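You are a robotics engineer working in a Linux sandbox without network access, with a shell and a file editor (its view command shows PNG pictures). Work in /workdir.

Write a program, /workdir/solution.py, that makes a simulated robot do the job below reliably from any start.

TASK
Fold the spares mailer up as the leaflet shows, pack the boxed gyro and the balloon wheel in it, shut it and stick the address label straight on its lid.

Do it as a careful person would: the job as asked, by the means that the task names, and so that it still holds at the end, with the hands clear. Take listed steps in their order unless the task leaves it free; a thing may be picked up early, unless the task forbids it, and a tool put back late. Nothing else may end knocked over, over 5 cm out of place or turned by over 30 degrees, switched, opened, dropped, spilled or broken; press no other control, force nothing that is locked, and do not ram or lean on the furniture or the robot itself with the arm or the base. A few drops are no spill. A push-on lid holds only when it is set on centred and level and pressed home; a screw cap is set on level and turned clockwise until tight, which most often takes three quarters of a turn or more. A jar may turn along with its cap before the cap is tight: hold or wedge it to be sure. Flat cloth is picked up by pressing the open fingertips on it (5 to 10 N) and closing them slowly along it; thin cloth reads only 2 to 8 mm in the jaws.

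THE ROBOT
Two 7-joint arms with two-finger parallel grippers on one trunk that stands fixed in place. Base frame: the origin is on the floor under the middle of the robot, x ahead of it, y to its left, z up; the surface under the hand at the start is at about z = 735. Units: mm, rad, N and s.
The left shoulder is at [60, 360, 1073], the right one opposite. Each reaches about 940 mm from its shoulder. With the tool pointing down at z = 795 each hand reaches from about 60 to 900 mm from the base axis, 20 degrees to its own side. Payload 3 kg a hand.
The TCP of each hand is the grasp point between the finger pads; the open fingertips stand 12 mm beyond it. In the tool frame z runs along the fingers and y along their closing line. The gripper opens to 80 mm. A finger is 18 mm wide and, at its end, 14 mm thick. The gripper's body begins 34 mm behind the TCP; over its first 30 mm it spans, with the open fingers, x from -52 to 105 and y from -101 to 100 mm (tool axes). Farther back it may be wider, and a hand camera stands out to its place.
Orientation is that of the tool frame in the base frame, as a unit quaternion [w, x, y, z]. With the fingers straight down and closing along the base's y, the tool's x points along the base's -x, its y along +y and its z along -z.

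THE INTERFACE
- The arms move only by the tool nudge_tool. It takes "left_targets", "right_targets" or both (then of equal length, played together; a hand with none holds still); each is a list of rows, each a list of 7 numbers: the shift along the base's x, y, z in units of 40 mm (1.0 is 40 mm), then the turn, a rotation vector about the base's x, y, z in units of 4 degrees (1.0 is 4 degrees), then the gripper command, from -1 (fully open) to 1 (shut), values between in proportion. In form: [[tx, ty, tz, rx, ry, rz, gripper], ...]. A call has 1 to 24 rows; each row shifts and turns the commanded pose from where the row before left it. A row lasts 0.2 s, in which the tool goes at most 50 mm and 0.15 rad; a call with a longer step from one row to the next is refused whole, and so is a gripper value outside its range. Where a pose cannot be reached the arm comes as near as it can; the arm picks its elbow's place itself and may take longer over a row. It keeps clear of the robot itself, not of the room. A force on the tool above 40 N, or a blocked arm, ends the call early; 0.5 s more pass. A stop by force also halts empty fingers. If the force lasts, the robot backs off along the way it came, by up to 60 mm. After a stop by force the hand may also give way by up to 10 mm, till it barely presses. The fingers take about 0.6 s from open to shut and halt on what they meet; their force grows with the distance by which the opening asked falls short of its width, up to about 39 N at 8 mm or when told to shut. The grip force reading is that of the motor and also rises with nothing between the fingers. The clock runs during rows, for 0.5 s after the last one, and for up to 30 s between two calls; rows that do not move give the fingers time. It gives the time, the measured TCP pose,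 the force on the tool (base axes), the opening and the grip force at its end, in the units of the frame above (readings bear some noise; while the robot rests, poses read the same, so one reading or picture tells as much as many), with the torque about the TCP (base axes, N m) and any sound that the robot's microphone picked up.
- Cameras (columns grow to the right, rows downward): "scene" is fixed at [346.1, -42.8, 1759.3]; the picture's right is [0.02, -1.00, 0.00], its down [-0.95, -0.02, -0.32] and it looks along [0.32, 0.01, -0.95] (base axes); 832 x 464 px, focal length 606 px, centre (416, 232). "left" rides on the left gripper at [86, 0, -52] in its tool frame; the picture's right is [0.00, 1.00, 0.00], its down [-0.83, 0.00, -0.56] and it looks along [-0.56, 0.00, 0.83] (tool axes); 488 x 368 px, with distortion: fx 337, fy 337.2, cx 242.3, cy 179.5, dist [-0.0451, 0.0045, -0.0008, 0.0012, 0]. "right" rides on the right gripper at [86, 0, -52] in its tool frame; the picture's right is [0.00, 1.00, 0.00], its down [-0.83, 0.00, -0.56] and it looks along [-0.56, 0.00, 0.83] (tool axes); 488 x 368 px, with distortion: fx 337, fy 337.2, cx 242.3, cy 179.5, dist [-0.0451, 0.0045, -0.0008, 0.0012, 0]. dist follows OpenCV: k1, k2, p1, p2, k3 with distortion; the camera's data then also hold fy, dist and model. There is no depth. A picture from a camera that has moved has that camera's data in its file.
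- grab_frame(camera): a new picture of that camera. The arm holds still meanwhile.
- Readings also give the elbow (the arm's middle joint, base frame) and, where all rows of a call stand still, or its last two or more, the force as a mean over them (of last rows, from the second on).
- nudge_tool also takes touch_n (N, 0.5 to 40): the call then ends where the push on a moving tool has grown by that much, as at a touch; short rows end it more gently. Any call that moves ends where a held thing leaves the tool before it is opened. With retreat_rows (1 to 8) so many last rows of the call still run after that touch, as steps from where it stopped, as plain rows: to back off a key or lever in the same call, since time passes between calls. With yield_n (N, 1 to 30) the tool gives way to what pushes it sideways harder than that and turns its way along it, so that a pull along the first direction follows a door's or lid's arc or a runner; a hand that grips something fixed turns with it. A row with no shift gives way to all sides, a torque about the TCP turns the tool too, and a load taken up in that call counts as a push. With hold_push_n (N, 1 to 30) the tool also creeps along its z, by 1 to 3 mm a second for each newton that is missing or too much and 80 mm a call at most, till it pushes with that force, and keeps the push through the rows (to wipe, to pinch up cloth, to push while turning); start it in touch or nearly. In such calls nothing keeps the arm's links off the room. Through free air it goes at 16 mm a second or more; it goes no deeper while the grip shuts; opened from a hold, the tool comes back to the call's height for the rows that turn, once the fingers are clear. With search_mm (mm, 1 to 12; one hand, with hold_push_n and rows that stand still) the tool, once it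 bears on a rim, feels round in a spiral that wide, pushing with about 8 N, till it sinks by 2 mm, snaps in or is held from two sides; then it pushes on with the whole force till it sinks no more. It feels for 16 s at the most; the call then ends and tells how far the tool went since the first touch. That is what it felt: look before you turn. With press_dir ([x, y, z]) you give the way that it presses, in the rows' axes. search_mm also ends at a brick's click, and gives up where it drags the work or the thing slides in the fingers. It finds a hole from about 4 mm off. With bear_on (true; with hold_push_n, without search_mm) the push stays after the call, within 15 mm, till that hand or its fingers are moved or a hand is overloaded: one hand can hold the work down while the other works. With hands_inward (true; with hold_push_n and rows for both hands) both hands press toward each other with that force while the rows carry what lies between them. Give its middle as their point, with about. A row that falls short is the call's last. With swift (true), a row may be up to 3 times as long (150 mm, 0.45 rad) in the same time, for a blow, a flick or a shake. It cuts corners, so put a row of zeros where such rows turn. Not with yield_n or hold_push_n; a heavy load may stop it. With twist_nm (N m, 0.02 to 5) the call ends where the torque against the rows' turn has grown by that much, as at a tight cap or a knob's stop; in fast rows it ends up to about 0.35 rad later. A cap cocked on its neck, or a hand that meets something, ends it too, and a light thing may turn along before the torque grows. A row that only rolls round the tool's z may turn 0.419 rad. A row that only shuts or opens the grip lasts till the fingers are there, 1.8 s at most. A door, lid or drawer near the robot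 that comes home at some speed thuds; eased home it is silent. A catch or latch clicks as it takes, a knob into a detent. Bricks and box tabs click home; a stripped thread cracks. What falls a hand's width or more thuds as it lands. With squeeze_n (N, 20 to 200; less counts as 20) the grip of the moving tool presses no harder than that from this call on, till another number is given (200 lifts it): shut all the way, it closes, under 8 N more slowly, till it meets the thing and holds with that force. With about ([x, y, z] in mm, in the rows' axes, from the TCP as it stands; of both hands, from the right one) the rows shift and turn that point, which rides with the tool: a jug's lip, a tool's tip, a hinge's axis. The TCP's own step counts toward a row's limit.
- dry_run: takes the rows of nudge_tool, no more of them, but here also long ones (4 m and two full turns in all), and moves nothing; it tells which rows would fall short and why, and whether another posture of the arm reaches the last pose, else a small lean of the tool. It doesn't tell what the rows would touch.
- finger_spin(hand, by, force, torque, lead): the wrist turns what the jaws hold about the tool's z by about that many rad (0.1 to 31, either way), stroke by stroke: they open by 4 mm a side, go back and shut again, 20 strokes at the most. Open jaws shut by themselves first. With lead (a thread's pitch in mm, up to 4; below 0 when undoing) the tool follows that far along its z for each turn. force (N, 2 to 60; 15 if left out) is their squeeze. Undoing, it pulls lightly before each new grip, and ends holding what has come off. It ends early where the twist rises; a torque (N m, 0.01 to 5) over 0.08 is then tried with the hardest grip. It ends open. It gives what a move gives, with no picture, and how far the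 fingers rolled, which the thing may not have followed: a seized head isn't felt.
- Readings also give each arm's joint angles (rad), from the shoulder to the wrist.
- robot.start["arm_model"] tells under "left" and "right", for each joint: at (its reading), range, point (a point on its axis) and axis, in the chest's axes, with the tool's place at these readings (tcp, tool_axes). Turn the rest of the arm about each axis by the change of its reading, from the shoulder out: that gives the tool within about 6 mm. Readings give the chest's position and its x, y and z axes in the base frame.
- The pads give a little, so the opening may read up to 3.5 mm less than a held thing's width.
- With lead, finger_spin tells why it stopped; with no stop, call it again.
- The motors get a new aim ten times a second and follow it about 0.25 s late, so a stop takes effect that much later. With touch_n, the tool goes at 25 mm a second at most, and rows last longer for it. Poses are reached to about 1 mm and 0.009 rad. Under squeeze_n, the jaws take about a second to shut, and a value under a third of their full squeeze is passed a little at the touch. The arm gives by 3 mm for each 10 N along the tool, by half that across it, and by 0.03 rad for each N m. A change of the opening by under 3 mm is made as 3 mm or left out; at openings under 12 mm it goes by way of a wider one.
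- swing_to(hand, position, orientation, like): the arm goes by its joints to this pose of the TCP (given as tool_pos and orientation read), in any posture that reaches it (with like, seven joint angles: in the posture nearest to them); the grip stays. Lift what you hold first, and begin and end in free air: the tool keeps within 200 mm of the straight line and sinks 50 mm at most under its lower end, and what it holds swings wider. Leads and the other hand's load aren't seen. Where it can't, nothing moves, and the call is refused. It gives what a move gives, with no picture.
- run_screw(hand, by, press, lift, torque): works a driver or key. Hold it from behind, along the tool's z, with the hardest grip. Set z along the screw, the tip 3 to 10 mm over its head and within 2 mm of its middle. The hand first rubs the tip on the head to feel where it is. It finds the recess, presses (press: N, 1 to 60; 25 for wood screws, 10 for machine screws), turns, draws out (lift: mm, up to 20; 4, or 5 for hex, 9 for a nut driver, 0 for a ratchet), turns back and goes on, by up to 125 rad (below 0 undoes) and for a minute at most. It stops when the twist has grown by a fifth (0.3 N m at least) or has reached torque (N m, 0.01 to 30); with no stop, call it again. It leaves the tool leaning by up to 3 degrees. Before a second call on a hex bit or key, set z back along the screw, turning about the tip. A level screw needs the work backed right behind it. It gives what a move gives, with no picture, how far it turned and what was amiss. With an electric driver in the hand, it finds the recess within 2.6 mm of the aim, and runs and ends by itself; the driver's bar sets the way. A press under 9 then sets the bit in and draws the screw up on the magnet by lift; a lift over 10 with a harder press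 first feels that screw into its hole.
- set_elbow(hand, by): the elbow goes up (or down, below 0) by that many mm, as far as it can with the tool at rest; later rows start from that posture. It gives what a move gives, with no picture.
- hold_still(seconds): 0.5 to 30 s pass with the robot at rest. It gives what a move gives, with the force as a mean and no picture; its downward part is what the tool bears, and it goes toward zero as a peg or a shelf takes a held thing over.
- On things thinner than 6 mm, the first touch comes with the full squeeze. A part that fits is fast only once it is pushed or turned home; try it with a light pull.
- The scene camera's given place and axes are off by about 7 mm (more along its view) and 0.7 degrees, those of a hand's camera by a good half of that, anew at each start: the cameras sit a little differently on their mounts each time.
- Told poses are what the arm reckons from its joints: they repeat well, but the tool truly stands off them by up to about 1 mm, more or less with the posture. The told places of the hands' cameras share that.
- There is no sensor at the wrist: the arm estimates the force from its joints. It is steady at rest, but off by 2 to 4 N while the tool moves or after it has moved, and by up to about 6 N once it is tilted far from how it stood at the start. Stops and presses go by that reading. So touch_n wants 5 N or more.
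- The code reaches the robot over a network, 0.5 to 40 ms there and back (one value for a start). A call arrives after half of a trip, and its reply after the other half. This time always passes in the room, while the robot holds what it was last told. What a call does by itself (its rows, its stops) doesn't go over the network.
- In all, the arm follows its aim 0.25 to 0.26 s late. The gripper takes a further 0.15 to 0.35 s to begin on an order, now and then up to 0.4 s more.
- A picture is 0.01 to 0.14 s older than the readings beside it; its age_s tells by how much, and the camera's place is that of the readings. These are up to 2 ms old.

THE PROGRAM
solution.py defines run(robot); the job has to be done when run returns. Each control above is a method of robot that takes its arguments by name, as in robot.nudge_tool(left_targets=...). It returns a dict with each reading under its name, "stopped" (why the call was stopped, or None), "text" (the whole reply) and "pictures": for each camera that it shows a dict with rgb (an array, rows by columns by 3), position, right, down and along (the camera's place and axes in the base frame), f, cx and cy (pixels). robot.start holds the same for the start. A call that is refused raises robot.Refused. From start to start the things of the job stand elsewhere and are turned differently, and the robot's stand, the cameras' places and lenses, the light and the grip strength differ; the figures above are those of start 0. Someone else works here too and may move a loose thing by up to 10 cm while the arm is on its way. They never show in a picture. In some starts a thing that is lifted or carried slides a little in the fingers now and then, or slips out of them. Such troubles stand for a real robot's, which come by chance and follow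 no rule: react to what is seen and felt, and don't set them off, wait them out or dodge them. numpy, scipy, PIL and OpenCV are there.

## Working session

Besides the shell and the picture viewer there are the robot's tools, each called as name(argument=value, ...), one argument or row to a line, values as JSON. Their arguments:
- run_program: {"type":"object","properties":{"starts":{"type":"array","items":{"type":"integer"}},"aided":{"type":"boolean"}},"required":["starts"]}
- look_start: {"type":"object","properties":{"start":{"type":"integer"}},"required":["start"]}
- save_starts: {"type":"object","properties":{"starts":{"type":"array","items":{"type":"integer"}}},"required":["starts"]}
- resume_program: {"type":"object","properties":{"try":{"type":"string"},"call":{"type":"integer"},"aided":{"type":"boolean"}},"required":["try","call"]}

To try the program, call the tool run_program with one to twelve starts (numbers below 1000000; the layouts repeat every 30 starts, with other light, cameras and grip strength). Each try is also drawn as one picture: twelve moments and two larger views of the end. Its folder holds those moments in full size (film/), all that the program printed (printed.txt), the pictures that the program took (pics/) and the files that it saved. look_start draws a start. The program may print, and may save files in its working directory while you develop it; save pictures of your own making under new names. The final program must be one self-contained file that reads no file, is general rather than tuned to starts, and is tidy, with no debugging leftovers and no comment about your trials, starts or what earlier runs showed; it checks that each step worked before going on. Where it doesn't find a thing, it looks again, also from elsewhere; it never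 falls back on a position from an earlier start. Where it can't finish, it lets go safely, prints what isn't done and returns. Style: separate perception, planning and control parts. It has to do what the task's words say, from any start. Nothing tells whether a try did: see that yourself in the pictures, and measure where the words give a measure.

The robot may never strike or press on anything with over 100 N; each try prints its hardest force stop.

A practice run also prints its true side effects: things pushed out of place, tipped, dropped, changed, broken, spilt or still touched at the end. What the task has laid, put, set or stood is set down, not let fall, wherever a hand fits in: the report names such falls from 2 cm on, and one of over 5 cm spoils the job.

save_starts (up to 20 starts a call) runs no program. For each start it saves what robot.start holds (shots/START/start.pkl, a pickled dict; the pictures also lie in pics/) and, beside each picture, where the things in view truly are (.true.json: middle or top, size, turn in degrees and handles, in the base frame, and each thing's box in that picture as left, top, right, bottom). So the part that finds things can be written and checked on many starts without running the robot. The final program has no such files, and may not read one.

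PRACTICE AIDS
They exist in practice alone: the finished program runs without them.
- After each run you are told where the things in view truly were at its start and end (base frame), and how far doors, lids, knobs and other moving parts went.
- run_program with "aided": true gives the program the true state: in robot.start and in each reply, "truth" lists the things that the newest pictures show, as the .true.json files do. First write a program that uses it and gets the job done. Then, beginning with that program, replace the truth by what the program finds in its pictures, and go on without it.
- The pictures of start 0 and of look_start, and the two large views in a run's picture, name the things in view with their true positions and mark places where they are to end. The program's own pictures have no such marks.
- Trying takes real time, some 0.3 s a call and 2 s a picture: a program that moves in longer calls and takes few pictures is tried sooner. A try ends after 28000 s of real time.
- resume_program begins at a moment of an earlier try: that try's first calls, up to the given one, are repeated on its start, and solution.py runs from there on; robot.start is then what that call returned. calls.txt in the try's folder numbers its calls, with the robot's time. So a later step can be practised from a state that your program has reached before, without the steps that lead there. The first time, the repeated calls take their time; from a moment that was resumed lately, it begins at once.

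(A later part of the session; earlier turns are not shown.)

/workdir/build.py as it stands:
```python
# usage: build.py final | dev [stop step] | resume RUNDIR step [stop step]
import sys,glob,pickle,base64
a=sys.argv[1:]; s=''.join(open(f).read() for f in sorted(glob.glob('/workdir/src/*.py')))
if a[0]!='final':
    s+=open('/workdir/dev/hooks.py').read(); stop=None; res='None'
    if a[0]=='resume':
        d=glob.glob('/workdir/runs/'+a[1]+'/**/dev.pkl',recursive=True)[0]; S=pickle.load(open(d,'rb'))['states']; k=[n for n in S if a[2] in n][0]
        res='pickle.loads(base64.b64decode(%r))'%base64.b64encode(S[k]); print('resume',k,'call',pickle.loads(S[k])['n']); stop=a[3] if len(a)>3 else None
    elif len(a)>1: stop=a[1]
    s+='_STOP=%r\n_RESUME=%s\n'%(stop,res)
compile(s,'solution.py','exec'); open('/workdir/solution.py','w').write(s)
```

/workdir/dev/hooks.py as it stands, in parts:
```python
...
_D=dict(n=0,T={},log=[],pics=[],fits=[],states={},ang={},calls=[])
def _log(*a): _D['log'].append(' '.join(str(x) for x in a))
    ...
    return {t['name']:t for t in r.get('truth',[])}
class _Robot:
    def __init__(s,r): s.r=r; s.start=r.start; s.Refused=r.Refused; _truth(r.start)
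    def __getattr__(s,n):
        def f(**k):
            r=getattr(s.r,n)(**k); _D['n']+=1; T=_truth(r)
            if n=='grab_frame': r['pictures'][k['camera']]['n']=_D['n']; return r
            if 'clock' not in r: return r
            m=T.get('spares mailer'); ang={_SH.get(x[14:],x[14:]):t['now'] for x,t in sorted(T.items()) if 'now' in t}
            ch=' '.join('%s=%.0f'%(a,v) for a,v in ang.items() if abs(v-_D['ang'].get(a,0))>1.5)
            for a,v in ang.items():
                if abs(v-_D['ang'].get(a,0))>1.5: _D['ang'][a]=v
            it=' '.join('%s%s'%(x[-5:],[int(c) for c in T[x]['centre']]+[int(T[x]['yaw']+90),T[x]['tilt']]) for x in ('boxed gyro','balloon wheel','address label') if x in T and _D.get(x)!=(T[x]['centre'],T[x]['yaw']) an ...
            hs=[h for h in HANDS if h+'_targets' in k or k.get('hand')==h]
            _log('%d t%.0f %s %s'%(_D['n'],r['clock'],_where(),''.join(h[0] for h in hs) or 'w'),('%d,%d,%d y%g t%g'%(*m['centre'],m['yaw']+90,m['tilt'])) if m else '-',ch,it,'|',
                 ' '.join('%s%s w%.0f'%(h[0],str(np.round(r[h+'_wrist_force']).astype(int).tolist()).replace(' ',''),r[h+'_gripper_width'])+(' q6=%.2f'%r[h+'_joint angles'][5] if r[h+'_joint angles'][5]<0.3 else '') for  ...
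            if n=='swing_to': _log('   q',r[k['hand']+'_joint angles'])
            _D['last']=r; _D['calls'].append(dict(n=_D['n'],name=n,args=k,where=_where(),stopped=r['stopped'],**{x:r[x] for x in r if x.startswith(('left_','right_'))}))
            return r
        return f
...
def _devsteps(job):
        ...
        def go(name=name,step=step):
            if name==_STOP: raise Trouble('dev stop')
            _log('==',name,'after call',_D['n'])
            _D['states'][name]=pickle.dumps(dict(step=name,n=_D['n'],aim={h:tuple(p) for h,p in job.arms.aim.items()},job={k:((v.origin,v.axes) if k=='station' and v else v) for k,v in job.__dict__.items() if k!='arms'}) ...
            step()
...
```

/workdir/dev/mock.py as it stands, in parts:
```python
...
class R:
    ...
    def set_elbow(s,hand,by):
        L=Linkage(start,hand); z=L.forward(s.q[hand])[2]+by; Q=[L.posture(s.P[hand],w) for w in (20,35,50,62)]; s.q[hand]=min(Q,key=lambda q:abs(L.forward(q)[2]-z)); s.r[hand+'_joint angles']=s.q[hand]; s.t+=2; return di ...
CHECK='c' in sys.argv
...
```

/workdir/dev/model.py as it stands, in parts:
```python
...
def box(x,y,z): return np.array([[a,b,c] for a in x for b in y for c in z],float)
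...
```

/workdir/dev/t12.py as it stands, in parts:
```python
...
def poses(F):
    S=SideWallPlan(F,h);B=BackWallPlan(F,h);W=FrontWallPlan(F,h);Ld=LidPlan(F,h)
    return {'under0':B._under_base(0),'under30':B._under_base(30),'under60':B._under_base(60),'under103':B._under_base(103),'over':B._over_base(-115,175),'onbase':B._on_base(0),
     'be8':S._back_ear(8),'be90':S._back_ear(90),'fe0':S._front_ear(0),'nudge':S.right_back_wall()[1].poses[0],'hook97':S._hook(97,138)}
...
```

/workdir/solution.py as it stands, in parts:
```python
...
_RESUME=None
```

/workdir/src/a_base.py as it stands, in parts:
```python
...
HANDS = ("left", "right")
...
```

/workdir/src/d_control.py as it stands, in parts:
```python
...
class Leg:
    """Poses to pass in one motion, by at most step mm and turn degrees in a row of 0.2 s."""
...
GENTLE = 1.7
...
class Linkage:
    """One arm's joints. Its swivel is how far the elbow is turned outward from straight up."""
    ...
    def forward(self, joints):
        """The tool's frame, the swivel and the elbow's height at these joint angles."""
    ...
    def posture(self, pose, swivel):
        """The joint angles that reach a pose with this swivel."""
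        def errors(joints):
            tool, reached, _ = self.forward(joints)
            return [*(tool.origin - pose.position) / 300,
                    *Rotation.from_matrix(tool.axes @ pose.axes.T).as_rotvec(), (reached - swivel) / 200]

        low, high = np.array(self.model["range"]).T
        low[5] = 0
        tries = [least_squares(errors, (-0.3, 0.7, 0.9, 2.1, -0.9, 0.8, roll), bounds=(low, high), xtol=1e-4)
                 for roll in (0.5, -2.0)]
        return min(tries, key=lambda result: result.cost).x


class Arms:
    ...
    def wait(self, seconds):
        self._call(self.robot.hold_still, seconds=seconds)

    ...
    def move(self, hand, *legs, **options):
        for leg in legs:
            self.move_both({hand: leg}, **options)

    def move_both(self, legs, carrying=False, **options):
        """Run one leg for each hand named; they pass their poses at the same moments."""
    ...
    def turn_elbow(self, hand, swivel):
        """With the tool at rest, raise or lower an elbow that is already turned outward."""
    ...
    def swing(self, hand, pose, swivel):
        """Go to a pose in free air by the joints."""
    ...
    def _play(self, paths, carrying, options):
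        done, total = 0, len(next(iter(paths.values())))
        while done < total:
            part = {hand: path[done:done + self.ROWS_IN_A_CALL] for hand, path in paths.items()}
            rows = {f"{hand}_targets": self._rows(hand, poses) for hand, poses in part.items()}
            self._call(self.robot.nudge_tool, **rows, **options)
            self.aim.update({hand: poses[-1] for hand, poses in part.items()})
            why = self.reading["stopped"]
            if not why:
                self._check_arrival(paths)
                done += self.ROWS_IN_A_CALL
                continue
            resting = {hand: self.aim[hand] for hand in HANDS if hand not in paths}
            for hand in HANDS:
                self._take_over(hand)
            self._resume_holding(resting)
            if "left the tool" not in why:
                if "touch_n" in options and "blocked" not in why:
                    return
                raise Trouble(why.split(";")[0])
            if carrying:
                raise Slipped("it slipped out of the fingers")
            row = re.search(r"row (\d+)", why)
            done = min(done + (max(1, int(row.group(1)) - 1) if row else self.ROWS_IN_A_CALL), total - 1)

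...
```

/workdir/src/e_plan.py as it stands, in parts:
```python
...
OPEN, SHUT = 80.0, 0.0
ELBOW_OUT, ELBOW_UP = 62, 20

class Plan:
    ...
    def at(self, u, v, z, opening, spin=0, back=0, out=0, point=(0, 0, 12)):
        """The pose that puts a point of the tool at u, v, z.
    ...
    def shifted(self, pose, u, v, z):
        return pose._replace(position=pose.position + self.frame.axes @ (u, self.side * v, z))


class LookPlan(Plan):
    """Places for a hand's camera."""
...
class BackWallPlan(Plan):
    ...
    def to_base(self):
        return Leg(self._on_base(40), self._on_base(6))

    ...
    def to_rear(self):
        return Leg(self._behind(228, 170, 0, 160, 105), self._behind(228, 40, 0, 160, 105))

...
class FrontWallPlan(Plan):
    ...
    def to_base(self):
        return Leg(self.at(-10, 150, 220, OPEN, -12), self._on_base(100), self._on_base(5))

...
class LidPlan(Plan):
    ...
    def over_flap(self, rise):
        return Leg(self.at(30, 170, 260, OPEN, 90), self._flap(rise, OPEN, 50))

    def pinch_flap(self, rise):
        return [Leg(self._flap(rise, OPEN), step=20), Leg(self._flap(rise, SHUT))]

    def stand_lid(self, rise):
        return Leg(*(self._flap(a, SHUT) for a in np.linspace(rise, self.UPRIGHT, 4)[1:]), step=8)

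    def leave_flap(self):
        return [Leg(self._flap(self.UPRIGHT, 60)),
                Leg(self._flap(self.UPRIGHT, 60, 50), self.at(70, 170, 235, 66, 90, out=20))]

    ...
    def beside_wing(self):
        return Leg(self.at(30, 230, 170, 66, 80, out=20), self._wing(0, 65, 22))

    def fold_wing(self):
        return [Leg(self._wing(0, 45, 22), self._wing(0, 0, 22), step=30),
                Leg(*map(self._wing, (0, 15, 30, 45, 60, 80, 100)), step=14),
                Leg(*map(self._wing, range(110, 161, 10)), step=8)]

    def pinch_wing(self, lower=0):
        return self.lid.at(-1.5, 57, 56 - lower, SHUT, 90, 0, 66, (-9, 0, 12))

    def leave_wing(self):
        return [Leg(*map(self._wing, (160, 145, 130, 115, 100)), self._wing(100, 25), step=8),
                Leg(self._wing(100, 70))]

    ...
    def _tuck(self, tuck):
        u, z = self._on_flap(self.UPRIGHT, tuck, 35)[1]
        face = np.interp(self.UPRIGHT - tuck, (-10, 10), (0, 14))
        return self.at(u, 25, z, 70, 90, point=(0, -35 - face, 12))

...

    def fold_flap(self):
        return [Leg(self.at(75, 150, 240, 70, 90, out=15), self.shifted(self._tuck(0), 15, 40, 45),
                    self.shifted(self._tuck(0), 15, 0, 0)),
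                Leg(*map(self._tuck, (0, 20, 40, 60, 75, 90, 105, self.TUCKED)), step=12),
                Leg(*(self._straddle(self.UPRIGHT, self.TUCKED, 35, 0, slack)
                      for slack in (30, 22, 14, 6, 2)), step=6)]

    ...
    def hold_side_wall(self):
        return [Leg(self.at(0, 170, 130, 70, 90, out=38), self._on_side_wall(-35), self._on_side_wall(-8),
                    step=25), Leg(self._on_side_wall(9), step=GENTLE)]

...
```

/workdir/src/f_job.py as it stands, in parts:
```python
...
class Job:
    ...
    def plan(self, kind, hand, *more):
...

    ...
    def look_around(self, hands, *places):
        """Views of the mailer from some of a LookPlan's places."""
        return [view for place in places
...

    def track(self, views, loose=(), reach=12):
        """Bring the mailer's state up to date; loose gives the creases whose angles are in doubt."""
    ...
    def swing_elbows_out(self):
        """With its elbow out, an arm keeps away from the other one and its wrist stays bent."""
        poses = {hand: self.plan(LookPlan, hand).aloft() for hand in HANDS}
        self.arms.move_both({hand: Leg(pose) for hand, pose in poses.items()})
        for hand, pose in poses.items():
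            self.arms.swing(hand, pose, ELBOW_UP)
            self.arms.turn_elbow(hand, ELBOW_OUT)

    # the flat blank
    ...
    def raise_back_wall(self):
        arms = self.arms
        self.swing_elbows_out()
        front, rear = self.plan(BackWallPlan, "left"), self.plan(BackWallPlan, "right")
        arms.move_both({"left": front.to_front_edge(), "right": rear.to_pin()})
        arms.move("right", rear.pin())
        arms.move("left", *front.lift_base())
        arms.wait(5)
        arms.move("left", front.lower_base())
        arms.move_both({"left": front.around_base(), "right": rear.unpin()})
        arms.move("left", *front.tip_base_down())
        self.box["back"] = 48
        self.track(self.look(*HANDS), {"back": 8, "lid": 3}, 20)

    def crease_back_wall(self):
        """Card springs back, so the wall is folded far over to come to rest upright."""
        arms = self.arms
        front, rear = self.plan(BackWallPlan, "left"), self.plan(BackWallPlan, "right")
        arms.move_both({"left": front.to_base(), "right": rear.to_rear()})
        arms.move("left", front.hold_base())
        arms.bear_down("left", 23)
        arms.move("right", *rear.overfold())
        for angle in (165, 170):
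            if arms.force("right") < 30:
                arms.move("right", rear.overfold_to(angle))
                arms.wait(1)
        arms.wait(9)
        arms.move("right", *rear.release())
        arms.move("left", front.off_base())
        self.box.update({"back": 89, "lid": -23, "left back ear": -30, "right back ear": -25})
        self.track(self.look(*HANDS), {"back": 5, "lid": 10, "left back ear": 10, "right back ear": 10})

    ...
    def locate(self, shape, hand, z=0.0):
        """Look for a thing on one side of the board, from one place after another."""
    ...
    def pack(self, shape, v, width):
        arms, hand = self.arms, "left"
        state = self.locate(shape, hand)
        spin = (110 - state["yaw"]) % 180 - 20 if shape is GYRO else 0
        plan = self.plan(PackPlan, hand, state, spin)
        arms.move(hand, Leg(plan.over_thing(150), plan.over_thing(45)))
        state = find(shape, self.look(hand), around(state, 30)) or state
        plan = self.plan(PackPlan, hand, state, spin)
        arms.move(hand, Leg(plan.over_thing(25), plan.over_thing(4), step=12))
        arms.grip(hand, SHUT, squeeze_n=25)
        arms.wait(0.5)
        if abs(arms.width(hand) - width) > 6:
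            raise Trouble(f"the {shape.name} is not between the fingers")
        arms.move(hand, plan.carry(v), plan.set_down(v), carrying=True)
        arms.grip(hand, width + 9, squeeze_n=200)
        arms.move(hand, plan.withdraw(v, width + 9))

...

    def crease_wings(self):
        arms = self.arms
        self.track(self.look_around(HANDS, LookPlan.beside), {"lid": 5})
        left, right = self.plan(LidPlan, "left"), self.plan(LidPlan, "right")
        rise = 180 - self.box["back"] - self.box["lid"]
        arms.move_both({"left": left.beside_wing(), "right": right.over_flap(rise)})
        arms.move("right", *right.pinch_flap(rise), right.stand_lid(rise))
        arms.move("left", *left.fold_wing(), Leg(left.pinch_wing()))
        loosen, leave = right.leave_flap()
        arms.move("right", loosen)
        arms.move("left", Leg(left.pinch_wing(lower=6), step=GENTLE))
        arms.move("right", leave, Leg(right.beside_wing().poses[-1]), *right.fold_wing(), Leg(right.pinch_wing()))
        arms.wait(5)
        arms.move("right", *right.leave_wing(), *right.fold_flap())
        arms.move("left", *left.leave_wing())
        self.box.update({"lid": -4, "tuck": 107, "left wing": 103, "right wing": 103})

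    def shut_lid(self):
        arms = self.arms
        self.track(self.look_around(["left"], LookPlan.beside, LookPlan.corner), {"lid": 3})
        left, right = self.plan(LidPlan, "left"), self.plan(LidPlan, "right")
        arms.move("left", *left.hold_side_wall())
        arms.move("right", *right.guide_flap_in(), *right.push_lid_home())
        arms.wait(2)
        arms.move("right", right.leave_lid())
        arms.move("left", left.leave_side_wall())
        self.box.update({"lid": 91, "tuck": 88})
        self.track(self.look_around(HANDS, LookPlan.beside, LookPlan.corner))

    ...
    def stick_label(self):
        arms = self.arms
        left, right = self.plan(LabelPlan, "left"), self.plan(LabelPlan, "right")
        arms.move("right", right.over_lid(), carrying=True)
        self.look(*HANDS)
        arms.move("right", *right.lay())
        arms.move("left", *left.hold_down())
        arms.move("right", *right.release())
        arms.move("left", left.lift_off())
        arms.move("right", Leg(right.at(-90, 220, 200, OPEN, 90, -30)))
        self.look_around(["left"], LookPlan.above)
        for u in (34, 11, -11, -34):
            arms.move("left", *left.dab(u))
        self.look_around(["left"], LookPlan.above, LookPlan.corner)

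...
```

```bash
cd /workdir; python3 - <<'E'
p='src/d_control.py'; s=open(p).read()
s=s.replace("        low[5] = 0\n","        low[[1, 5]] = 0\n")
open(p,'w').write(s)
p='src/e_plan.py'; s=open(p).read()
s=s.replace('ELBOW_OUT, ELBOW_UP = 62, 20','ELBOW_OUT, ELBOW_MIDWAY, ELBOW_UP = 60, 38, 18')
open(p,'w').write(s)
p='src/f_job.py'; s=open(p).read()
s=s.replace('''            self.arms.swing(hand, pose, ELBOW_UP)
            self.arms.turn_elbow(hand, ELBOW_OUT)
''','''            self.arms.swing(hand, pose, ELBOW_MIDWAY)
''')
s=s.replace('''        self.swing_elbows_out()
''','''        self.swing_elbows_out()
        arms.turn_elbow("left", ELBOW_OUT)
''')
s=s.replace('''        arms.move_both({"left": front.to_base(), "right": rear.to_rear()})
''','''        arms.turn_elbow("left", ELBOW_OUT)
        arms.move_both({"left": front.to_base(), "right": rear.to_rear()})
''')
s=s.replace('''        state = self.locate(shape, hand)
        spin''','''        arms.turn_elbow(hand, ELBOW_MIDWAY)
        state = self.locate(shape, hand)
        spin''')
s=s.replace('''        left, right = self.plan(LidPlan, "left"), self.plan(LidPlan, "right")
        rise =''','''        for hand in HANDS:
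            arms.turn_elbow(hand, ELBOW_UP)
        left, right = self.plan(LidPlan, "left"), self.plan(LidPlan, "right")
        rise =''')
s=s.replace('''        arms.move("right", *right.leave_wing(), *right.fold_flap())
''','''        arms.move("right", *right.leave_wing(), right.to_flap())
        arms.turn_elbow("right", ELBOW_OUT)
        arms.move("right", *right.fold_flap())
''')
s=s.replace('''        left, right = self.plan(LabelPlan, "left"), self.plan(LabelPlan, "right")
''','''        left, right = self.plan(LabelPlan, "left"), self.plan(LabelPlan, "right")
        arms.turn_elbow("left", ELBOW_OUT)
''')
open(p,'w').write(s)
p='src/e_plan.py'; s=open(p).read()
s=s.replace('''    def fold_flap(self):
        return [Leg(self.at(75, 150, 240, 70, 90, out=15), self.shifted(self._tuck(0), 15, 40, 45),
                    self.shifted(self._tuck(0), 15, 0, 0)),
''','''    def to_flap(self):
        return Leg(self.at(75, 150, 240, 70, 90, out=15), self.shifted(self._tuck(0), 15, 40, 45))

    def fold_flap(self):
        return [Leg(self.shifted(self._tuck(0), 15, 0, 0)),
''')
open(p,'w').write(s)
E
sed -i 's/for w in (20,35,50,62)/for w in (18,38,50,60)/' dev/mock.py
cd dev; for s in 0 3 19; do python3 mock.py $s | tail -15; done
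```

```text
raising the back wall    t= 62  | l q6  0.48 sw  -0.. 58 lim 0.04(7) | r q6  0.81 sw  -0.. 72 lim 0.18(2)
creasing the back wall   t= 99  | l q6  0.94 sw  52.. 58 lim 0.35(7) | r q6  1.18 sw  49.. 72 lim 0.22(2)
raising the front wall   t=117  | l q6  0.96 sw  51.. 61 lim 0.55(2) | r q6  0.80 sw  39.. 59 lim 0.70(7)
folding the right ears   t=163  |                                       | r q6  0.42 sw  46.. 72 lim 0.31(2)
locking the right wall   t=198  |                                       | r q6  0.73 sw  50.. 68 lim 0.41(2)
changing hands           t=207  | l q6  1.08 sw  59.. 61 lim 0.55(2) | r q6  1.12 sw  60.. 65 lim 0.48(2)
folding the left ears    t=254  | l q6  0.56 sw  52.. 76 lim 0.23(2) |                                      
locking the left wall    t=291  | l q6  0.74 sw  52.. 69 lim 0.38(2) |                                      
letting go of the tray   t=302  | l q6  1.24 sw  60.. 67 lim 0.58(2) | r q6  1.12 sw  57.. 65 lim 0.48(2)
packing the gyro         t=325  | l q6  0.80 sw  35.. 60 lim 0.40(2) |                                      
packing the wheel        t=339  | l q6  0.79 sw  42.. 47 lim 0.67(2) |                                      
creasing the wings       t=390  | l q6  0.46 sw  20.. 70 lim 0.33(2) | r q6  0.47 sw  18.. 72 lim 0.32(2)
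shutting the lid         t=424  | l q6  0.27 sw  11.. 61 lim 0.53(2) | r q6  0.92 sw  46.. 58 lim 0.65(2)
peeling the label        t=444  |                                       | r q6  0.55 sw  42.. 58 lim 0.40(5)
sticking the label on    t=499  | l q6  0.98 sw  47.. 94 lim 0.00(2) | r q6  0.58 sw  49.. 55 lim 0.35(4)
raising the back wall    t= 62  | l q6  0.77 sw  -0.. 60 lim 0.00(7) | r q6  0.75 sw  -1.. 67 lim 0.34(2)
creasing the back wall   t= 97  | l q6  1.02 sw  52.. 58 lim 0.25(7) | r q6  1.07 sw  41.. 66 lim 0.37(2)
raising the front wall   t=116  | l q6  1.06 sw  51.. 63 lim 0.49(2) | r q6  0.59 sw  28.. 59 lim 0.55(4)
folding the right ears   t=164  |                                       | r q6  0.51 sw  40.. 76 lim 0.28(2)
locking the right wall   t=199  |                                       | r q6  0.85 sw  57.. 75 lim 0.34(2)
changing hands           t=208  | l q6  1.12 sw  60.. 63 lim 0.49(2) | r q6  1.18 sw  67.. 71 lim 0.45(2)
folding the left ears    t=254  | l q6  0.59 sw  54.. 75 lim 0.23(2) |                                      
locking the left wall    t=292  | l q6  0.65 sw  55.. 74 lim 0.38(2) |                                      
letting go of the tray   t=302  | l q6  1.25 sw  61.. 68 lim 0.58(2) | r q6  1.18 sw  64.. 71 lim 0.45(2)
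packing the gyro         t=323  | l q6  0.76 sw  34.. 54 lim 0.52(2) |                                      
packing the wheel        t=338  | l q6  0.75 sw  39.. 47 lim 0.62(2) |                                      
creasing the wings       t=389  | l q6  0.18 sw  19.. 74 lim 0.27(2) | r q6  0.60 sw  12.. 71 lim 0.52(2)
shutting the lid         t=423  | l q6  0.07 sw  12.. 63 lim 0.51(2) | r q6  0.88 sw  49.. 58 lim 0.52(4)
peeling the label        t=443  |                                       | r q6  0.32 sw  43.. 63 lim 0.34(5)
sticking the label on    t=498  | l q6  0.94 sw  47.. 96 lim 0.00(2) | r q6  0.35 sw  46.. 57 lim 0.09(4)
raising the back wall    t= 62  | l q6  0.35 sw  -3.. 58 lim 0.00(7) | r q6  0.80 sw  -0.. 73 lim 0.18(2)
creasing the back wall   t= 99  | l q6  0.85 sw  48.. 58 lim 0.26(7) | r q6  1.11 sw  46.. 72 lim 0.25(2)
raising the front wall   t=118  | l q6  0.86 sw  49.. 55 lim 0.26(4) | r q6  0.81 sw  39.. 59 lim 0.52(7)
folding the right ears   t=163  |                                       | r q6  0.45 sw  45.. 69 lim 0.35(2)
locking the right wall   t=199  |                                       | r q6  0.77 sw  60.. 74 lim 0.31(2)
changing hands           t=207  | l q6  0.96 sw  54.. 55 lim 0.50(4) | r q6  1.22 sw  68.. 72 lim 0.37(2)
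folding the left ears    t=254  | l q6  0.46 sw  46.. 72 lim 0.34(2) |                                      
locking the left wall    t=290  | l q6  0.82 sw  58.. 75 lim 0.33(2) |                                      
letting go of the tray   t=300  | l q6  1.33 sw  68.. 75 lim 0.46(2) | r q6  1.22 sw  65.. 72 lim 0.36(2)
packing the gyro         t=324  | l q6  0.86 sw  33.. 65 lim 0.39(2) |                                      
packing the wheel        t=341  | l q6  0.76 sw  40.. 45 lim 0.60(4) |                                      
creasing the wings       t=392  | l q6  0.53 sw  22.. 72 lim 0.36(2) | r q6  0.23 sw  18.. 75 lim 0.27(2)
shutting the lid         t=426  | l q6  0.28 sw   8.. 63 lim 0.45(4) | r q6  1.00 sw  45.. 58 lim 0.64(2)
peeling the label        t=446  |                                       | r q6  0.74 sw  42.. 59 lim 0.41(5)
sticking the label on    t=501  | l q6  0.84 sw  42.. 94 lim 0.00(2) | r q6  0.78 sw  49.. 57 lim 0.35(4)
```

```bash
cd /workdir; python3 - <<'E'
p='src/f_job.py'; s=open(p).read()
a=s.index('    def crease_wings(self):'); b=s.index('    def shut_lid(self):')
s=s[:a]+'''    def crease_wings(self):
        arms = self.arms
        self.track(self.look_around(HANDS, LookPlan.beside), {"lid": 5})
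        left, right = self.plan(LidPlan, "left"), self.plan(LidPlan, "right")
        rise = 180 - self.box["back"] - self.box["lid"]
        arms.turn_elbow("right", ELBOW_MIDWAY)
        arms.move_both({"left": left.beside_wing(), "right": right.over_flap(rise)})
        arms.move("right", *right.pinch_flap(rise), right.stand_lid(rise))
        arms.turn_elbow("left", ELBOW_UP)
        arms.move("left", *left.fold_wing(), Leg(left.pinch_wing()))
        loosen, leave = right.leave_flap()
        arms.move("right", loosen)
        arms.move("left", Leg(left.pinch_wing(lower=6), step=GENTLE))
        arms.move("right", leave, Leg(right.beside_wing().poses[-1]))
        arms.turn_elbow("right", ELBOW_UP)
        arms.move("right", *right.fold_wing(), Leg(right.pinch_wing()))
        arms.wait(5)
        arms.move("right", *right.leave_wing())
        arms.turn_elbow("right", ELBOW_LOW)
        arms.move("right", right.to_flap())
        arms.turn_elbow("right", ELBOW_OUT)
        arms.move("right", *right.fold_flap())
        arms.move("left", *left.leave_wing())
        arms.turn_elbow("left", ELBOW_LOW)
        self.box.update({"lid": -4, "tuck": 107, "left wing": 103, "right wing": 103})

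'''+s[b:]
s=s.replace('''        arms.move("left", *left.hold_side_wall())
''','''        arms.turn_elbow("left", ELBOW_OUT - 10)
        arms.move("left", *left.hold_side_wall())
''')
s=s.replace('''        left, right = self.plan(LabelPlan, "left"), self.plan(LabelPlan, "right")
        arms.turn_elbow("left", ELBOW_OUT)
''','''        left, right = self.plan(LabelPlan, "left"), self.plan(LabelPlan, "right")
        arms.turn_elbow("left", ELBOW_MIDWAY)
''')
open(p,'w').write(s)
p='src/e_plan.py'; s=open(p).read()
s=s.replace('ELBOW_OUT, ELBOW_MIDWAY, ELBOW_UP = 60, 38, 18','ELBOW_LOW, ELBOW_OUT, ELBOW_MIDWAY, ELBOW_UP = 80, 60, 38, 18')
open(p,'w').write(s)
E
sed -i 's/for w in (18,38,50,60)/for w in (18,38,50,60,80)/' dev/mock.py
cd dev; for s in 0 3 19; do python3 mock.py $s | tail -4; done; python3 mock.py 3 c | grep near
```

```text
creasing the wings       t=396  | l q6  0.76 sw  18.. 87 lim 0.11(2) | r q6  0.66 sw  18.. 74 lim 0.32(2)
shutting the lid         t=432  | l q6  0.65 sw  21.. 80 lim 0.22(2) | r q6  0.92 sw  46.. 58 lim 0.65(2)
peeling the label        t=452  |                                       | r q6  0.55 sw  42.. 58 lim 0.40(5)
sticking the label on    t=507  | l q6  0.83 sw  31.. 82 lim 0.13(2) | r q6  0.58 sw  49.. 55 lim 0.35(4)
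creasing the wings       t=395  | l q6  0.53 sw  19.. 86 lim 0.11(2) | r q6  0.84 sw  18.. 75 lim 0.33(2)
shutting the lid         t=431  | l q6  0.35 sw  20.. 75 lim 0.28(2) | r q6  0.88 sw  49.. 58 lim 0.52(4)
peeling the label        t=451  |                                       | r q6  0.32 sw  43.. 63 lim 0.34(5)
sticking the label on    t=506  | l q6  0.81 sw  33.. 84 lim 0.09(2) | r q6  0.35 sw  46.. 57 lim 0.09(4)
creasing the wings       t=398  | l q6  0.84 sw  18.. 88 lim 0.12(2) | r q6  0.41 sw  19.. 72 lim 0.36(2)
shutting the lid         t=434  | l q6  0.71 sw  21.. 81 lim 0.25(2) | r q6  1.00 sw  45.. 58 lim 0.64(2)
peeling the label        t=454  |                                       | r q6  0.74 sw  42.. 59 lim 0.41(5)
sticking the label on    t=509  | l q6  0.64 sw  22.. 81 lim 0.18(2) | r q6  0.78 sw  49.. 57 lim 0.35(4)
   near peel_label 10 [(1.5, 'tip+', 'label')]
   near peel_label 12 [(-2.9, 'tip+', 'label')]
   near peel_label 13 [(-2.0, 'tip+', 'label')]
```

```bash
cd /workdir; python3 - <<'E'
p='dev/hooks.py'; s=open(p).read()
s=s.replace("""+(' q6=%.2f'%r[h+'_joint angles'][5] if r[h+'_joint angles'][5]<0.3 else '')""","""+(' s%.0f'%s.L[h].forward(r[h+'_joint angles'])[1] if h in hs else '')+(' q6=%.2f'%r[h+'_joint angles'][5] if r[h+'_joint angles'][5]<0.35 else '')""")
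s=s.replace("s.r=r; s.start=r.start;","s.r=r; s.L={h:Linkage(_start(r),h) for h in HANDS}; s.start=_start(r);")
s=s.replace("class _Robot:","""def _start(r): return r.start if 'arm_model' in r.start else {**_RESUME['start'],**r.start}
class _Robot:""")
s=s.replace("dict(step=name,n=_D['n'],","dict(step=name,n=_D['n'],start={k:job.arms.robot.start[k] for k in ('arm_model','chest position','chest axes')},")
s=s.replace("            if n=='swing_to': _log('   q',r[k['hand']+'_joint angles'])\n","")
open(p,'w').write(s)
E
python3 build.py dev
```

```text
(no output)
```

run_program(
  starts=[0,22,19,3],
  aided=true,
)

```text
start 0: the program ran to its end; ended at 35 s after 27 calls; force stops 0; side effects: none; picture: runs/061_start0/film.png
truly, at the start (base frame, mm): spares mailer middle [619.0, -6.0, 748.0], turned -90.0 degrees; boxed gyro middle [763.0, 316.0, 755.0], turned 56.0 degrees; spares mailer inside top [623.0, -6.0, 750.0], turned -90.0 degrees; balloon wheel middle [590.0, 272.0, 755.0], turned -167.0 degrees; address label middle [707.0, -350.0, 822.0], turned -90.0 degrees; spares mailer right front ear middle [535.0, -126.0, 748.0], turned to -0.0 degrees (shut 90.0, open 0.0); spares mailer right wall top middle [620.0, -166.0, 748.0], turned to -0.0 degrees (shut 90.0, open 0.0); spares mailer right outer wall middle [620.0, -134.0, 748.0], turned to 0.0 degrees (shut 90.0, open 0.0); spares mailer right inner wall middle [620.0, -198.0, 748.0], turned to -0.0 degrees (shut 90.0, open 0.0); spares mailer right back ear middle [704.0, -125.0, 748.0], turned to 0.0 degrees (shut 90.0, open 0.0); spares mailer front wall middle [533.0, -7.0, 748.0], turned to 0.0 degrees (shut 90.0, open 0.0); spares mailer back wall middle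 [704.0, -5.0, 748.0], turned to -0.0 degrees (shut 90.0, open 0.0); spares mailer left inner wall middle [617.0, 186.0, 748.0], turned to -0.0 degrees (shut 90.0, open 0.0); black project board middle [702.0, -5.0, 741.0], turned -90.0 degrees; spares mailer left front ear middle [533.0, 113.0, 748.0], turned to -0.0 degrees (shut 90.0, open 0.0); spares mailer left wall top middle [617.0, 154.0, 748.0], turned to -0.0 degrees (shut 90.0, open 0.0)
truly, at the end (base frame, mm): spares mailer middle [584.0, -6.0, 748.0], turned -90.0 degrees; boxed gyro middle [763.0, 316.0, 755.0], turned 56.0 degrees; spares mailer inside top [588.0, -6.0, 750.0], turned -90.0 degrees; balloon wheel middle [590.0, 272.0, 755.0], turned -167.0 degrees; address label middle [707.0, -350.0, 822.0], turned -90.0 degrees; spares mailer left inner wall middle [583.0, 186.0, 748.0], turned to 0.0 degrees (shut 90.0, open 0.0); spares mailer left wall top middle [583.0, 154.0, 748.0], turned to -0.0 degrees (shut 90.0, open 0.0); spares mailer right inner wall middle [585.0, -197.0, 749.0], turned to 0.1 degrees (shut 90.0, open 0.0); spares mailer left outer wall middle [584.0, 122.0, 748.0], turned to 0.0 degrees (shut 90.0, open 0.0); spares mailer right wall top middle [585.0, -166.0, 748.0], turned to -0.1 degrees (shut 90.0, open 0.0); label feeder middle [745.0, -350.0, 784.0], turned -90.0 degrees; spares mailer left back ear middle [668.0, 115.0, 749.0], turned to 0.0 degrees (shut 90.0, open 0.0); spares mailer right outer wall middle [585.0, -133.0, 748.0], turned to 0.0 degrees (shut 90.0, open 0.0); spares mailer left front ear middle [499.0, 114.0, 748.0], turned to 0.0 degrees (shut 90.0, open 0.0); spares mailer right back ear middle [669.0, -125.0, 749.0], turned to 0.0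 degrees (shut 90.0, open 0.0); spares mailer right front ear middle [500.0, -126.0, 749.0], turned to 0.0 degrees (shut 90.0, open 0.0)
truly, parts that move: spares mailer right front ear turns from 90 (shut) to 0 (open) degrees: -0 at the start, -0 to -0 on the way, 0 at the end; spares mailer right wall top turns from 90 (shut) to 0 (open) degrees: -0 at the start, -0.1 to -0 on the way, -0.1 at the end; spares mailer right outer wall turns from 90 (shut) to 0 (open) degrees: 0 at the start, 0 to 0 on the way, 0 at the end; spares mailer right inner wall turns from 90 (shut) to 0 (open) degrees: -0 at the start, -0 to 0.1 on the way, 0.1 at the end; spares mailer right back ear turns from 90 (shut) to 0 (open) degrees: 0 at the start, 0 to 0 on the way, 0 at the end; spares mailer front wall turns from 90 (shut) to 0 (open) degrees: 0 at the start, 0 to 0 on the way, 0 at the end; spares mailer back wall turns from 90 (shut) to 0 (open) degrees: -0 at the start, -0 to -0 on the way, -0 at the end; spares mailer left inner wall turns from 90 (shut) to 0 (open) degrees: -0 at the start, -0 to -0 on the way, 0 at the end
Stopped while raising the back wall: the left arm stopped (left hand): the arm was blocked (forearm on something outside); the commanded pose is now the measured one.
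Not done: raising the back wall, creasing the back wall, raising the front wall, folding the right ears, locking the right wall, changing hands, folding the left ears, locking the left wall, letting go of the tray, packing the gyro, packing the wheel, creasing the wings, shutting the lid, peeling the label, sticking the label on

start 22: the program ran to its end; ended at 338 s after 175 calls; force stops 0; side effects: pc box front is still touched; pc box left inner is still touched; picture: runs/061_start22/film.png
truly, at the start (base frame, mm): spares mailer middle [576.0, -51.0, 748.0], turned -94.0 degrees; boxed gyro middle [706.0, 244.0, 755.0], turned -164.0 degrees; spares mailer inside top [580.0, -51.0, 750.0], turned -94.0 degrees; balloon wheel middle [593.0, 257.0, 755.0], turned -117.0 degrees; address label middle [652.0, -355.0, 822.0], turned -89.0 degrees; spares mailer left inner wall middle [589.0, 141.0, 748.0], turned to -0.0 degrees (shut 90.0, open 0.0); spares mailer left wall top middle [587.0, 109.0, 748.0], turned to -0.0 degrees (shut 90.0, open 0.0); label feeder middle [690.0, -354.0, 784.0], turned -89.0 degrees; spares mailer left outer wall middle [584.0, 77.0, 748.0], turned to 0.0 degrees (shut 90.0, open 0.0); spares mailer right inner wall middle [563.0, -242.0, 748.0], turned to -0.0 degrees (shut 90.0, open 0.0); spares mailer right back ear middle [652.0, -176.0, 748.0], turned to 0.0 degrees (shut 90.0, open 0.0); spares mailer right wall top middle [565.0, -210.0, 748.0], turned to -0.0 degrees (shut 90.0, open 0.0); spares mailer left back ear middle [668.0, 63.0, 748.0], turned to 0.0 degrees (shut 90.0, open 0.0); spares mailer right outer wall middle [567.0, -178.0, 748.0], turned to 0.0 degrees (shut 90.0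, open 0.0); spares mailer left front ear middle [500.0, 75.0, 748.0], turned to -0.0 degrees (shut 90.0, open 0.0); spares mailer right lid wing middle [738.0, -170.0, 748.0], turned to 0.0 degrees (shut 90.0, open 0.0)
truly, at the end (base frame, mm): spares mailer middle [528.0, -52.0, 748.0], turned -89.0 degrees; boxed gyro middle [706.0, 244.0, 755.0], turned -164.0 degrees; spares mailer inside top [532.0, -52.0, 750.0], turned -89.0 degrees; balloon wheel middle [593.0, 257.0, 755.0], turned -117.0 degrees; address label middle [652.0, -354.0, 822.0], turned -89.0 degrees; spares mailer left outer wall middle [526.0, 46.0, 778.0], turned to 89.9 degrees (shut 90.0, open 0.0); spares mailer left inner wall middle [526.0, 39.0, 780.0], turned to 108.8 degrees (shut 90.0, open 0.0); spares mailer left wall top middle [526.0, 43.0, 808.0], turned to 69.5 degrees (shut 90.0, open 0.0); spares mailer left back ear middle [557.0, 43.0, 776.0], turned to 89.5 degrees (shut 90.0, open 0.0); spares mailer left front ear middle [495.0, 42.0, 776.0], turned to 89.5 degrees (shut 90.0, open 0.0); spares mailer right inner wall middle [530.0, -144.0, 778.0], turned to 87.9 degrees (shut 90.0, open 0.0); spares mailer right outer wall middle [530.0, -151.0, 778.0], turned to 89.5 degrees (shut 90.0, open 0.0); spares mailer right wall top middle [530.0, -147.0, 806.0], turned to 91.4 degrees (shut 90.0, open 0.0); spares mailer front wall middle [472.0, -53.0, 777.0], turned to 90.9 degrees (shut 90.0, open 0.0); spares mailer left lid wing middle [602.0, 58.0, 858.0], turned to 0.0 degrees (shut 90.0, open 0.0); spares mailer back wall middle [584.0, -51.0, 778.0], turned to 91.0 degrees (shut 90.0, open 0.0)
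truly, parts that move: spares mailer left inner wall turns from 90 (shut) to 0 (open) degrees: -0 at the start, -0 to 110 on the way, 108.8 at the end; spares mailer left wall top turns from 90 (shut) to 0 (open) degrees: -0 at the start, -0.1 to 98.7 on the way, 69.5 at the end; spares mailer left outer wall turns from 90 (shut) to 0 (open) degrees: 0 at the start, -0.2 to 90.5 on the way, 89.9 at the end; spares mailer right inner wall turns from 90 (shut) to 0 (open) degrees: -0 at the start, -0 to 106.9 on the way, 87.9 at the end; spares mailer right back ear turns from 90 (shut) to 0 (open) degrees: 0 at the start, -58.6 to 157.5 on the way, 89.5 at the end; spares mailer right wall top turns from 90 (shut) to 0 (open) degrees: -0 at the start, -0.1 to 98.7 on the way, 91.4 at the end; spares mailer left back ear turns from 90 (shut) to 0 (open) degrees: 0 at the start, -33.5 to 158.9 on the way, 89.5 at the end; spares mailer right outer wall turns from 90 (shut) to 0 (open) degrees: 0 at the start, -0.3 to 90.5 on the way, 89.5 at the end
Stopped while locking the left wall: stopped in row 3 (right hand): the arm was blocked.
Not done: locking the left wall, letting go of the tray, packing the gyro, packing the wheel, creasing the wings, shutting the lid, peeling the label, sticking the label on

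start 19: the program ran to its end; ended at 367 s after 195 calls; force stops 0; side effects: none; picture: runs/061_start19/film.png
truly, at the start (base frame, mm): spares mailer middle [565.0, 96.0, 748.0], turned -90.0 degrees; boxed gyro middle [705.0, 483.0, 755.0], turned 29.0 degrees; spares mailer inside top [569.0, 96.0, 750.0], turned -90.0 degrees; balloon wheel middle [533.0, 445.0, 755.0], turned 42.0 degrees; address label middle [650.0, -250.0, 822.0], turned -90.0 degrees; spares mailer right inner wall middle [564.0, -96.0, 748.0], turned to -0.0 degrees (shut 90.0, open 0.0); spares mailer right wall top middle [564.0, -64.0, 748.0], turned to -0.0 degrees (shut 90.0, open 0.0); spares mailer right outer wall middle [565.0, -32.0, 748.0], turned to 0.0 degrees (shut 90.0, open 0.0); spares mailer right front ear middle [480.0, -24.0, 748.0], turned to -0.0 degrees (shut 90.0, open 0.0); spares mailer right back ear middle [649.0, -24.0, 748.0], turned to 0.0 degrees (shut 90.0, open 0.0); label feeder middle [688.0, -250.0, 784.0], turned -90.0 degrees; spares mailer right lid wing middle [735.0, -13.0, 748.0], turned to 0.0 degrees (shut 90.0, open 0.0); spares mailer left inner wall middle [566.0, 287.0, 748.0], turned to -0.0 degrees (shut 90.0, open 0.0); spares mailer front wall middle [480.0, 96.0, 748.0], turned to 0.0 degrees (shut 90.0, open 0.0); spares mailer back wall middle [651.0, 95.0, 748.0], turned to -0.0 degrees (shut 90.0, open 0.0); black project board middle [648.0, 95.0, 741.0], turned -90.0 degrees
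truly, at the end (base frame, mm): spares mailer middle [531.0, 102.0, 748.0], turned -90.0 degrees; boxed gyro middle [639.0, 486.0, 755.0], turned 24.0 degrees; spares mailer inside top [535.0, 102.0, 750.0], turned -90.0 degrees; balloon wheel middle [533.0, 445.0, 755.0], turned 42.0 degrees; address label middle [650.0, -250.0, 822.0], turned -90.0 degrees; spares mailer right lid wing middle [607.0, -7.0, 858.0], turned to 1.1 degrees (shut 90.0, open 0.0); spares mailer right wall top middle [530.0, 7.0, 807.0], turned to 90.1 degrees (shut 90.0, open 0.0); spares mailer right outer wall middle [530.0, 3.0, 778.0], turned to 89.5 degrees (shut 90.0, open 0.0); spares mailer lid middle [607.0, 102.0, 857.0], turned to -22.5 degrees (shut 90.0, open 0.0); spares mailer tuck flap middle [638.0, 101.0, 932.0], turned to -1.1 degrees (shut 90.0, open 0.0); spares mailer front wall middle [475.0, 102.0, 777.0], turned to 91.0 degrees (shut 90.0, open 0.0); spares mailer back wall middle [587.0, 102.0, 778.0], turned to 90.6 degrees (shut 90.0, open 0.0); label feeder middle [688.0, -250.0, 784.0], turned -90.0 degrees; black project board middle [648.0, 95.0, 741.0], turned -90.0 degrees; spares mailer left lid wing middle [608.0, 210.0, 858.0], turned to 0.0 degrees (shut 90.0, open 0.0); spares mailer left wall top middle [531.0, 197.0, 807.0], turned to 88.7 degrees (shut 90.0, open 0.0)
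truly, parts that move: spares mailer right inner wall turns from 90 (shut) to 0 (open) degrees: -0 at the start, -0 to 106.6 on the way, 89.2 at the end; spares mailer right wall top turns from 90 (shut) to 0 (open) degrees: -0 at the start, -0 to 90.6 on the way, 90.1 at the end; spares mailer right outer wall turns from 90 (shut) to 0 (open) degrees: 0 at the start, -0.1 to 90.4 on the way, 89.5 at the end; spares mailer right front ear turns from 90 (shut) to 0 (open) degrees: -0 at the start, -0 to 160.6 on the way, 89.5 at the end; spares mailer right back ear turns from 90 (shut) to 0 (open) degrees: 0 at the start, -58.1 to 159.6 on the way, 89.5 at the end; spares mailer right lid wing turns from 90 (shut) to 0 (open) degrees: 0 at the start, 0 to 1.5 on the way, 1.1 at the end; spares mailer left inner wall turns from 90 (shut) to 0 (open) degrees: -0 at the start, -0 to 134.4 on the way, 90.6 at the end; spares mailer front wall turns from 90 (shut) to 0 (open) degrees: 0 at the start, -0.1 to 92.2 on the way, 91 at the end
Stopped while packing the gyro: the boxed gyro is not between the fingers.
Not done: packing the gyro, packing the wheel, creasing the wings, shutting the lid, peeling the label, sticking the label on

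start 3: the program ran to its end; ended at 36 s after 27 calls; force stops 0; side effects: none; picture: runs/061_start3/film.png
truly, at the start (base frame, mm): spares mailer middle [567.0, -144.0, 748.0], turned -91.0 degrees; boxed gyro middle [694.0, 160.0, 755.0], turned -83.0 degrees; spares mailer inside top [571.0, -144.0, 750.0], turned -91.0 degrees; balloon wheel middle [554.0, 188.0, 755.0], turned -4.0 degrees; address label middle [648.0, -490.0, 822.0], turned -91.0 degrees; spares mailer right front ear middle [481.0, -263.0, 748.0], turned to -0.0 degrees (shut 90.0, open 0.0); spares mailer right outer wall middle [565.0, -271.0, 748.0], turned to 0.0 degrees (shut 90.0, open 0.0); spares mailer right wall top middle [565.0, -304.0, 748.0], turned to -0.0 degrees (shut 90.0, open 0.0); spares mailer front wall middle [481.0, -143.0, 748.0], turned to 0.0 degrees (shut 90.0, open 0.0); spares mailer right inner wall middle [564.0, -335.0, 748.0], turned to -0.0 degrees (shut 90.0, open 0.0); spares mailer left inner wall middle [569.0, 48.0, 748.0], turned to -0.0 degrees (shut 90.0, open 0.0); spares mailer left wall top middle [569.0, 16.0, 748.0], turned to -0.0 degrees (shut 90.0, open 0.0); spares mailer right back ear middle [649.0, -265.0, 748.0], turned to 0.0 degrees (shut 90.0, open 0.0); spares mailer left front ear middle [484.0, -23.0, 748.0], turned to -0.0 degrees (shut 90.0, open 0.0); spares mailer left outer wall middle [568.0, -16.0, 748.0], turned to 0.0 degrees (shut 90.0, open 0.0); spares mailer back wall middle [652.0, -145.0, 748.0], turned to -0.0 degrees (shut 90.0, open 0.0)
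truly, at the end (base frame, mm): spares mailer middle [530.0, -143.0, 748.0], turned -91.0 degrees; boxed gyro middle [694.0, 160.0, 755.0], turned -83.0 degrees; spares mailer inside top [534.0, -144.0, 750.0], turned -91.0 degrees; balloon wheel middle [554.0, 188.0, 755.0], turned -4.0 degrees; address label middle [648.0, -490.0, 822.0], turned -91.0 degrees; spares mailer left inner wall middle [533.0, 48.0, 748.0], turned to 0.0 degrees (shut 90.0, open 0.0); spares mailer right inner wall middle [527.0, -335.0, 748.0], turned to 0.1 degrees (shut 90.0, open 0.0); spares mailer left wall top middle [533.0, 16.0, 748.0], turned to -0.0 degrees (shut 90.0, open 0.0); spares mailer right wall top middle [528.0, -303.0, 748.0], turned to -0.1 degrees (shut 90.0, open 0.0); spares mailer left outer wall middle [532.0, -16.0, 748.0], turned to 0.0 degrees (shut 90.0, open 0.0); label feeder middle [686.0, -490.0, 784.0], turned -91.0 degrees; spares mailer right outer wall middle [528.0, -271.0, 748.0], turned to 0.0 degrees (shut 90.0, open 0.0); spares mailer left back ear middle [616.0, -25.0, 748.0], turned to 0.0 degrees (shut 90.0, open 0.0); spares mailer left front ear middle [448.0, -22.0, 749.0], turned to 0.0 degrees (shut 90.0, open 0.0); spares mailer right front ear middle [444.0, -262.0, 749.0], turned to 0.0 degrees (shut 90.0, open 0.0); spares mailer right back ear middle [613.0, -265.0, 748.0], turned to 0.0 degrees (shut 90.0, open 0.0)
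truly, parts that move: spares mailer right front ear turns from 90 (shut) to 0 (open) degrees: -0 at the start, -0 to -0 on the way, 0 at the end; spares mailer right outer wall turns from 90 (shut) to 0 (open) degrees: 0 at the start, 0 to 0 on the way, 0 at the end; spares mailer right wall top turns from 90 (shut) to 0 (open) degrees: -0 at the start, -0.1 to -0 on the way, -0.1 at the end; spares mailer front wall turns from 90 (shut) to 0 (open) degrees: 0 at the start, 0 to 0 on the way, 0 at the end; spares mailer right inner wall turns from 90 (shut) to 0 (open) degrees: -0 at the start, -0 to 0.1 on the way, 0.1 at the end; spares mailer left inner wall turns from 90 (shut) to 0 (open) degrees: -0 at the start, -0 to -0 on the way, 0 at the end; spares mailer left wall top turns from 90 (shut) to 0 (open) degrees: -0 at the start, -0 to -0 on the way, -0 at the end; spares mailer right back ear turns from 90 (shut) to 0 (open) degrees: 0 at the start, 0 to 0 on the way, 0 at the end
Stopped while raising the back wall: the left arm stopped (left hand): the arm was blocked (forearm on something outside); the commanded pose is now the measured one.
Not done: raising the back wall, creasing the back wall, raising the front wall, folding the right ears, locking the right wall, changing hands, folding the left ears, locking the left wall, letting go of the tray, packing the gyro, packing the wheel, creasing the wings, shutting the lid, peeling the label, sticking the label on
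```

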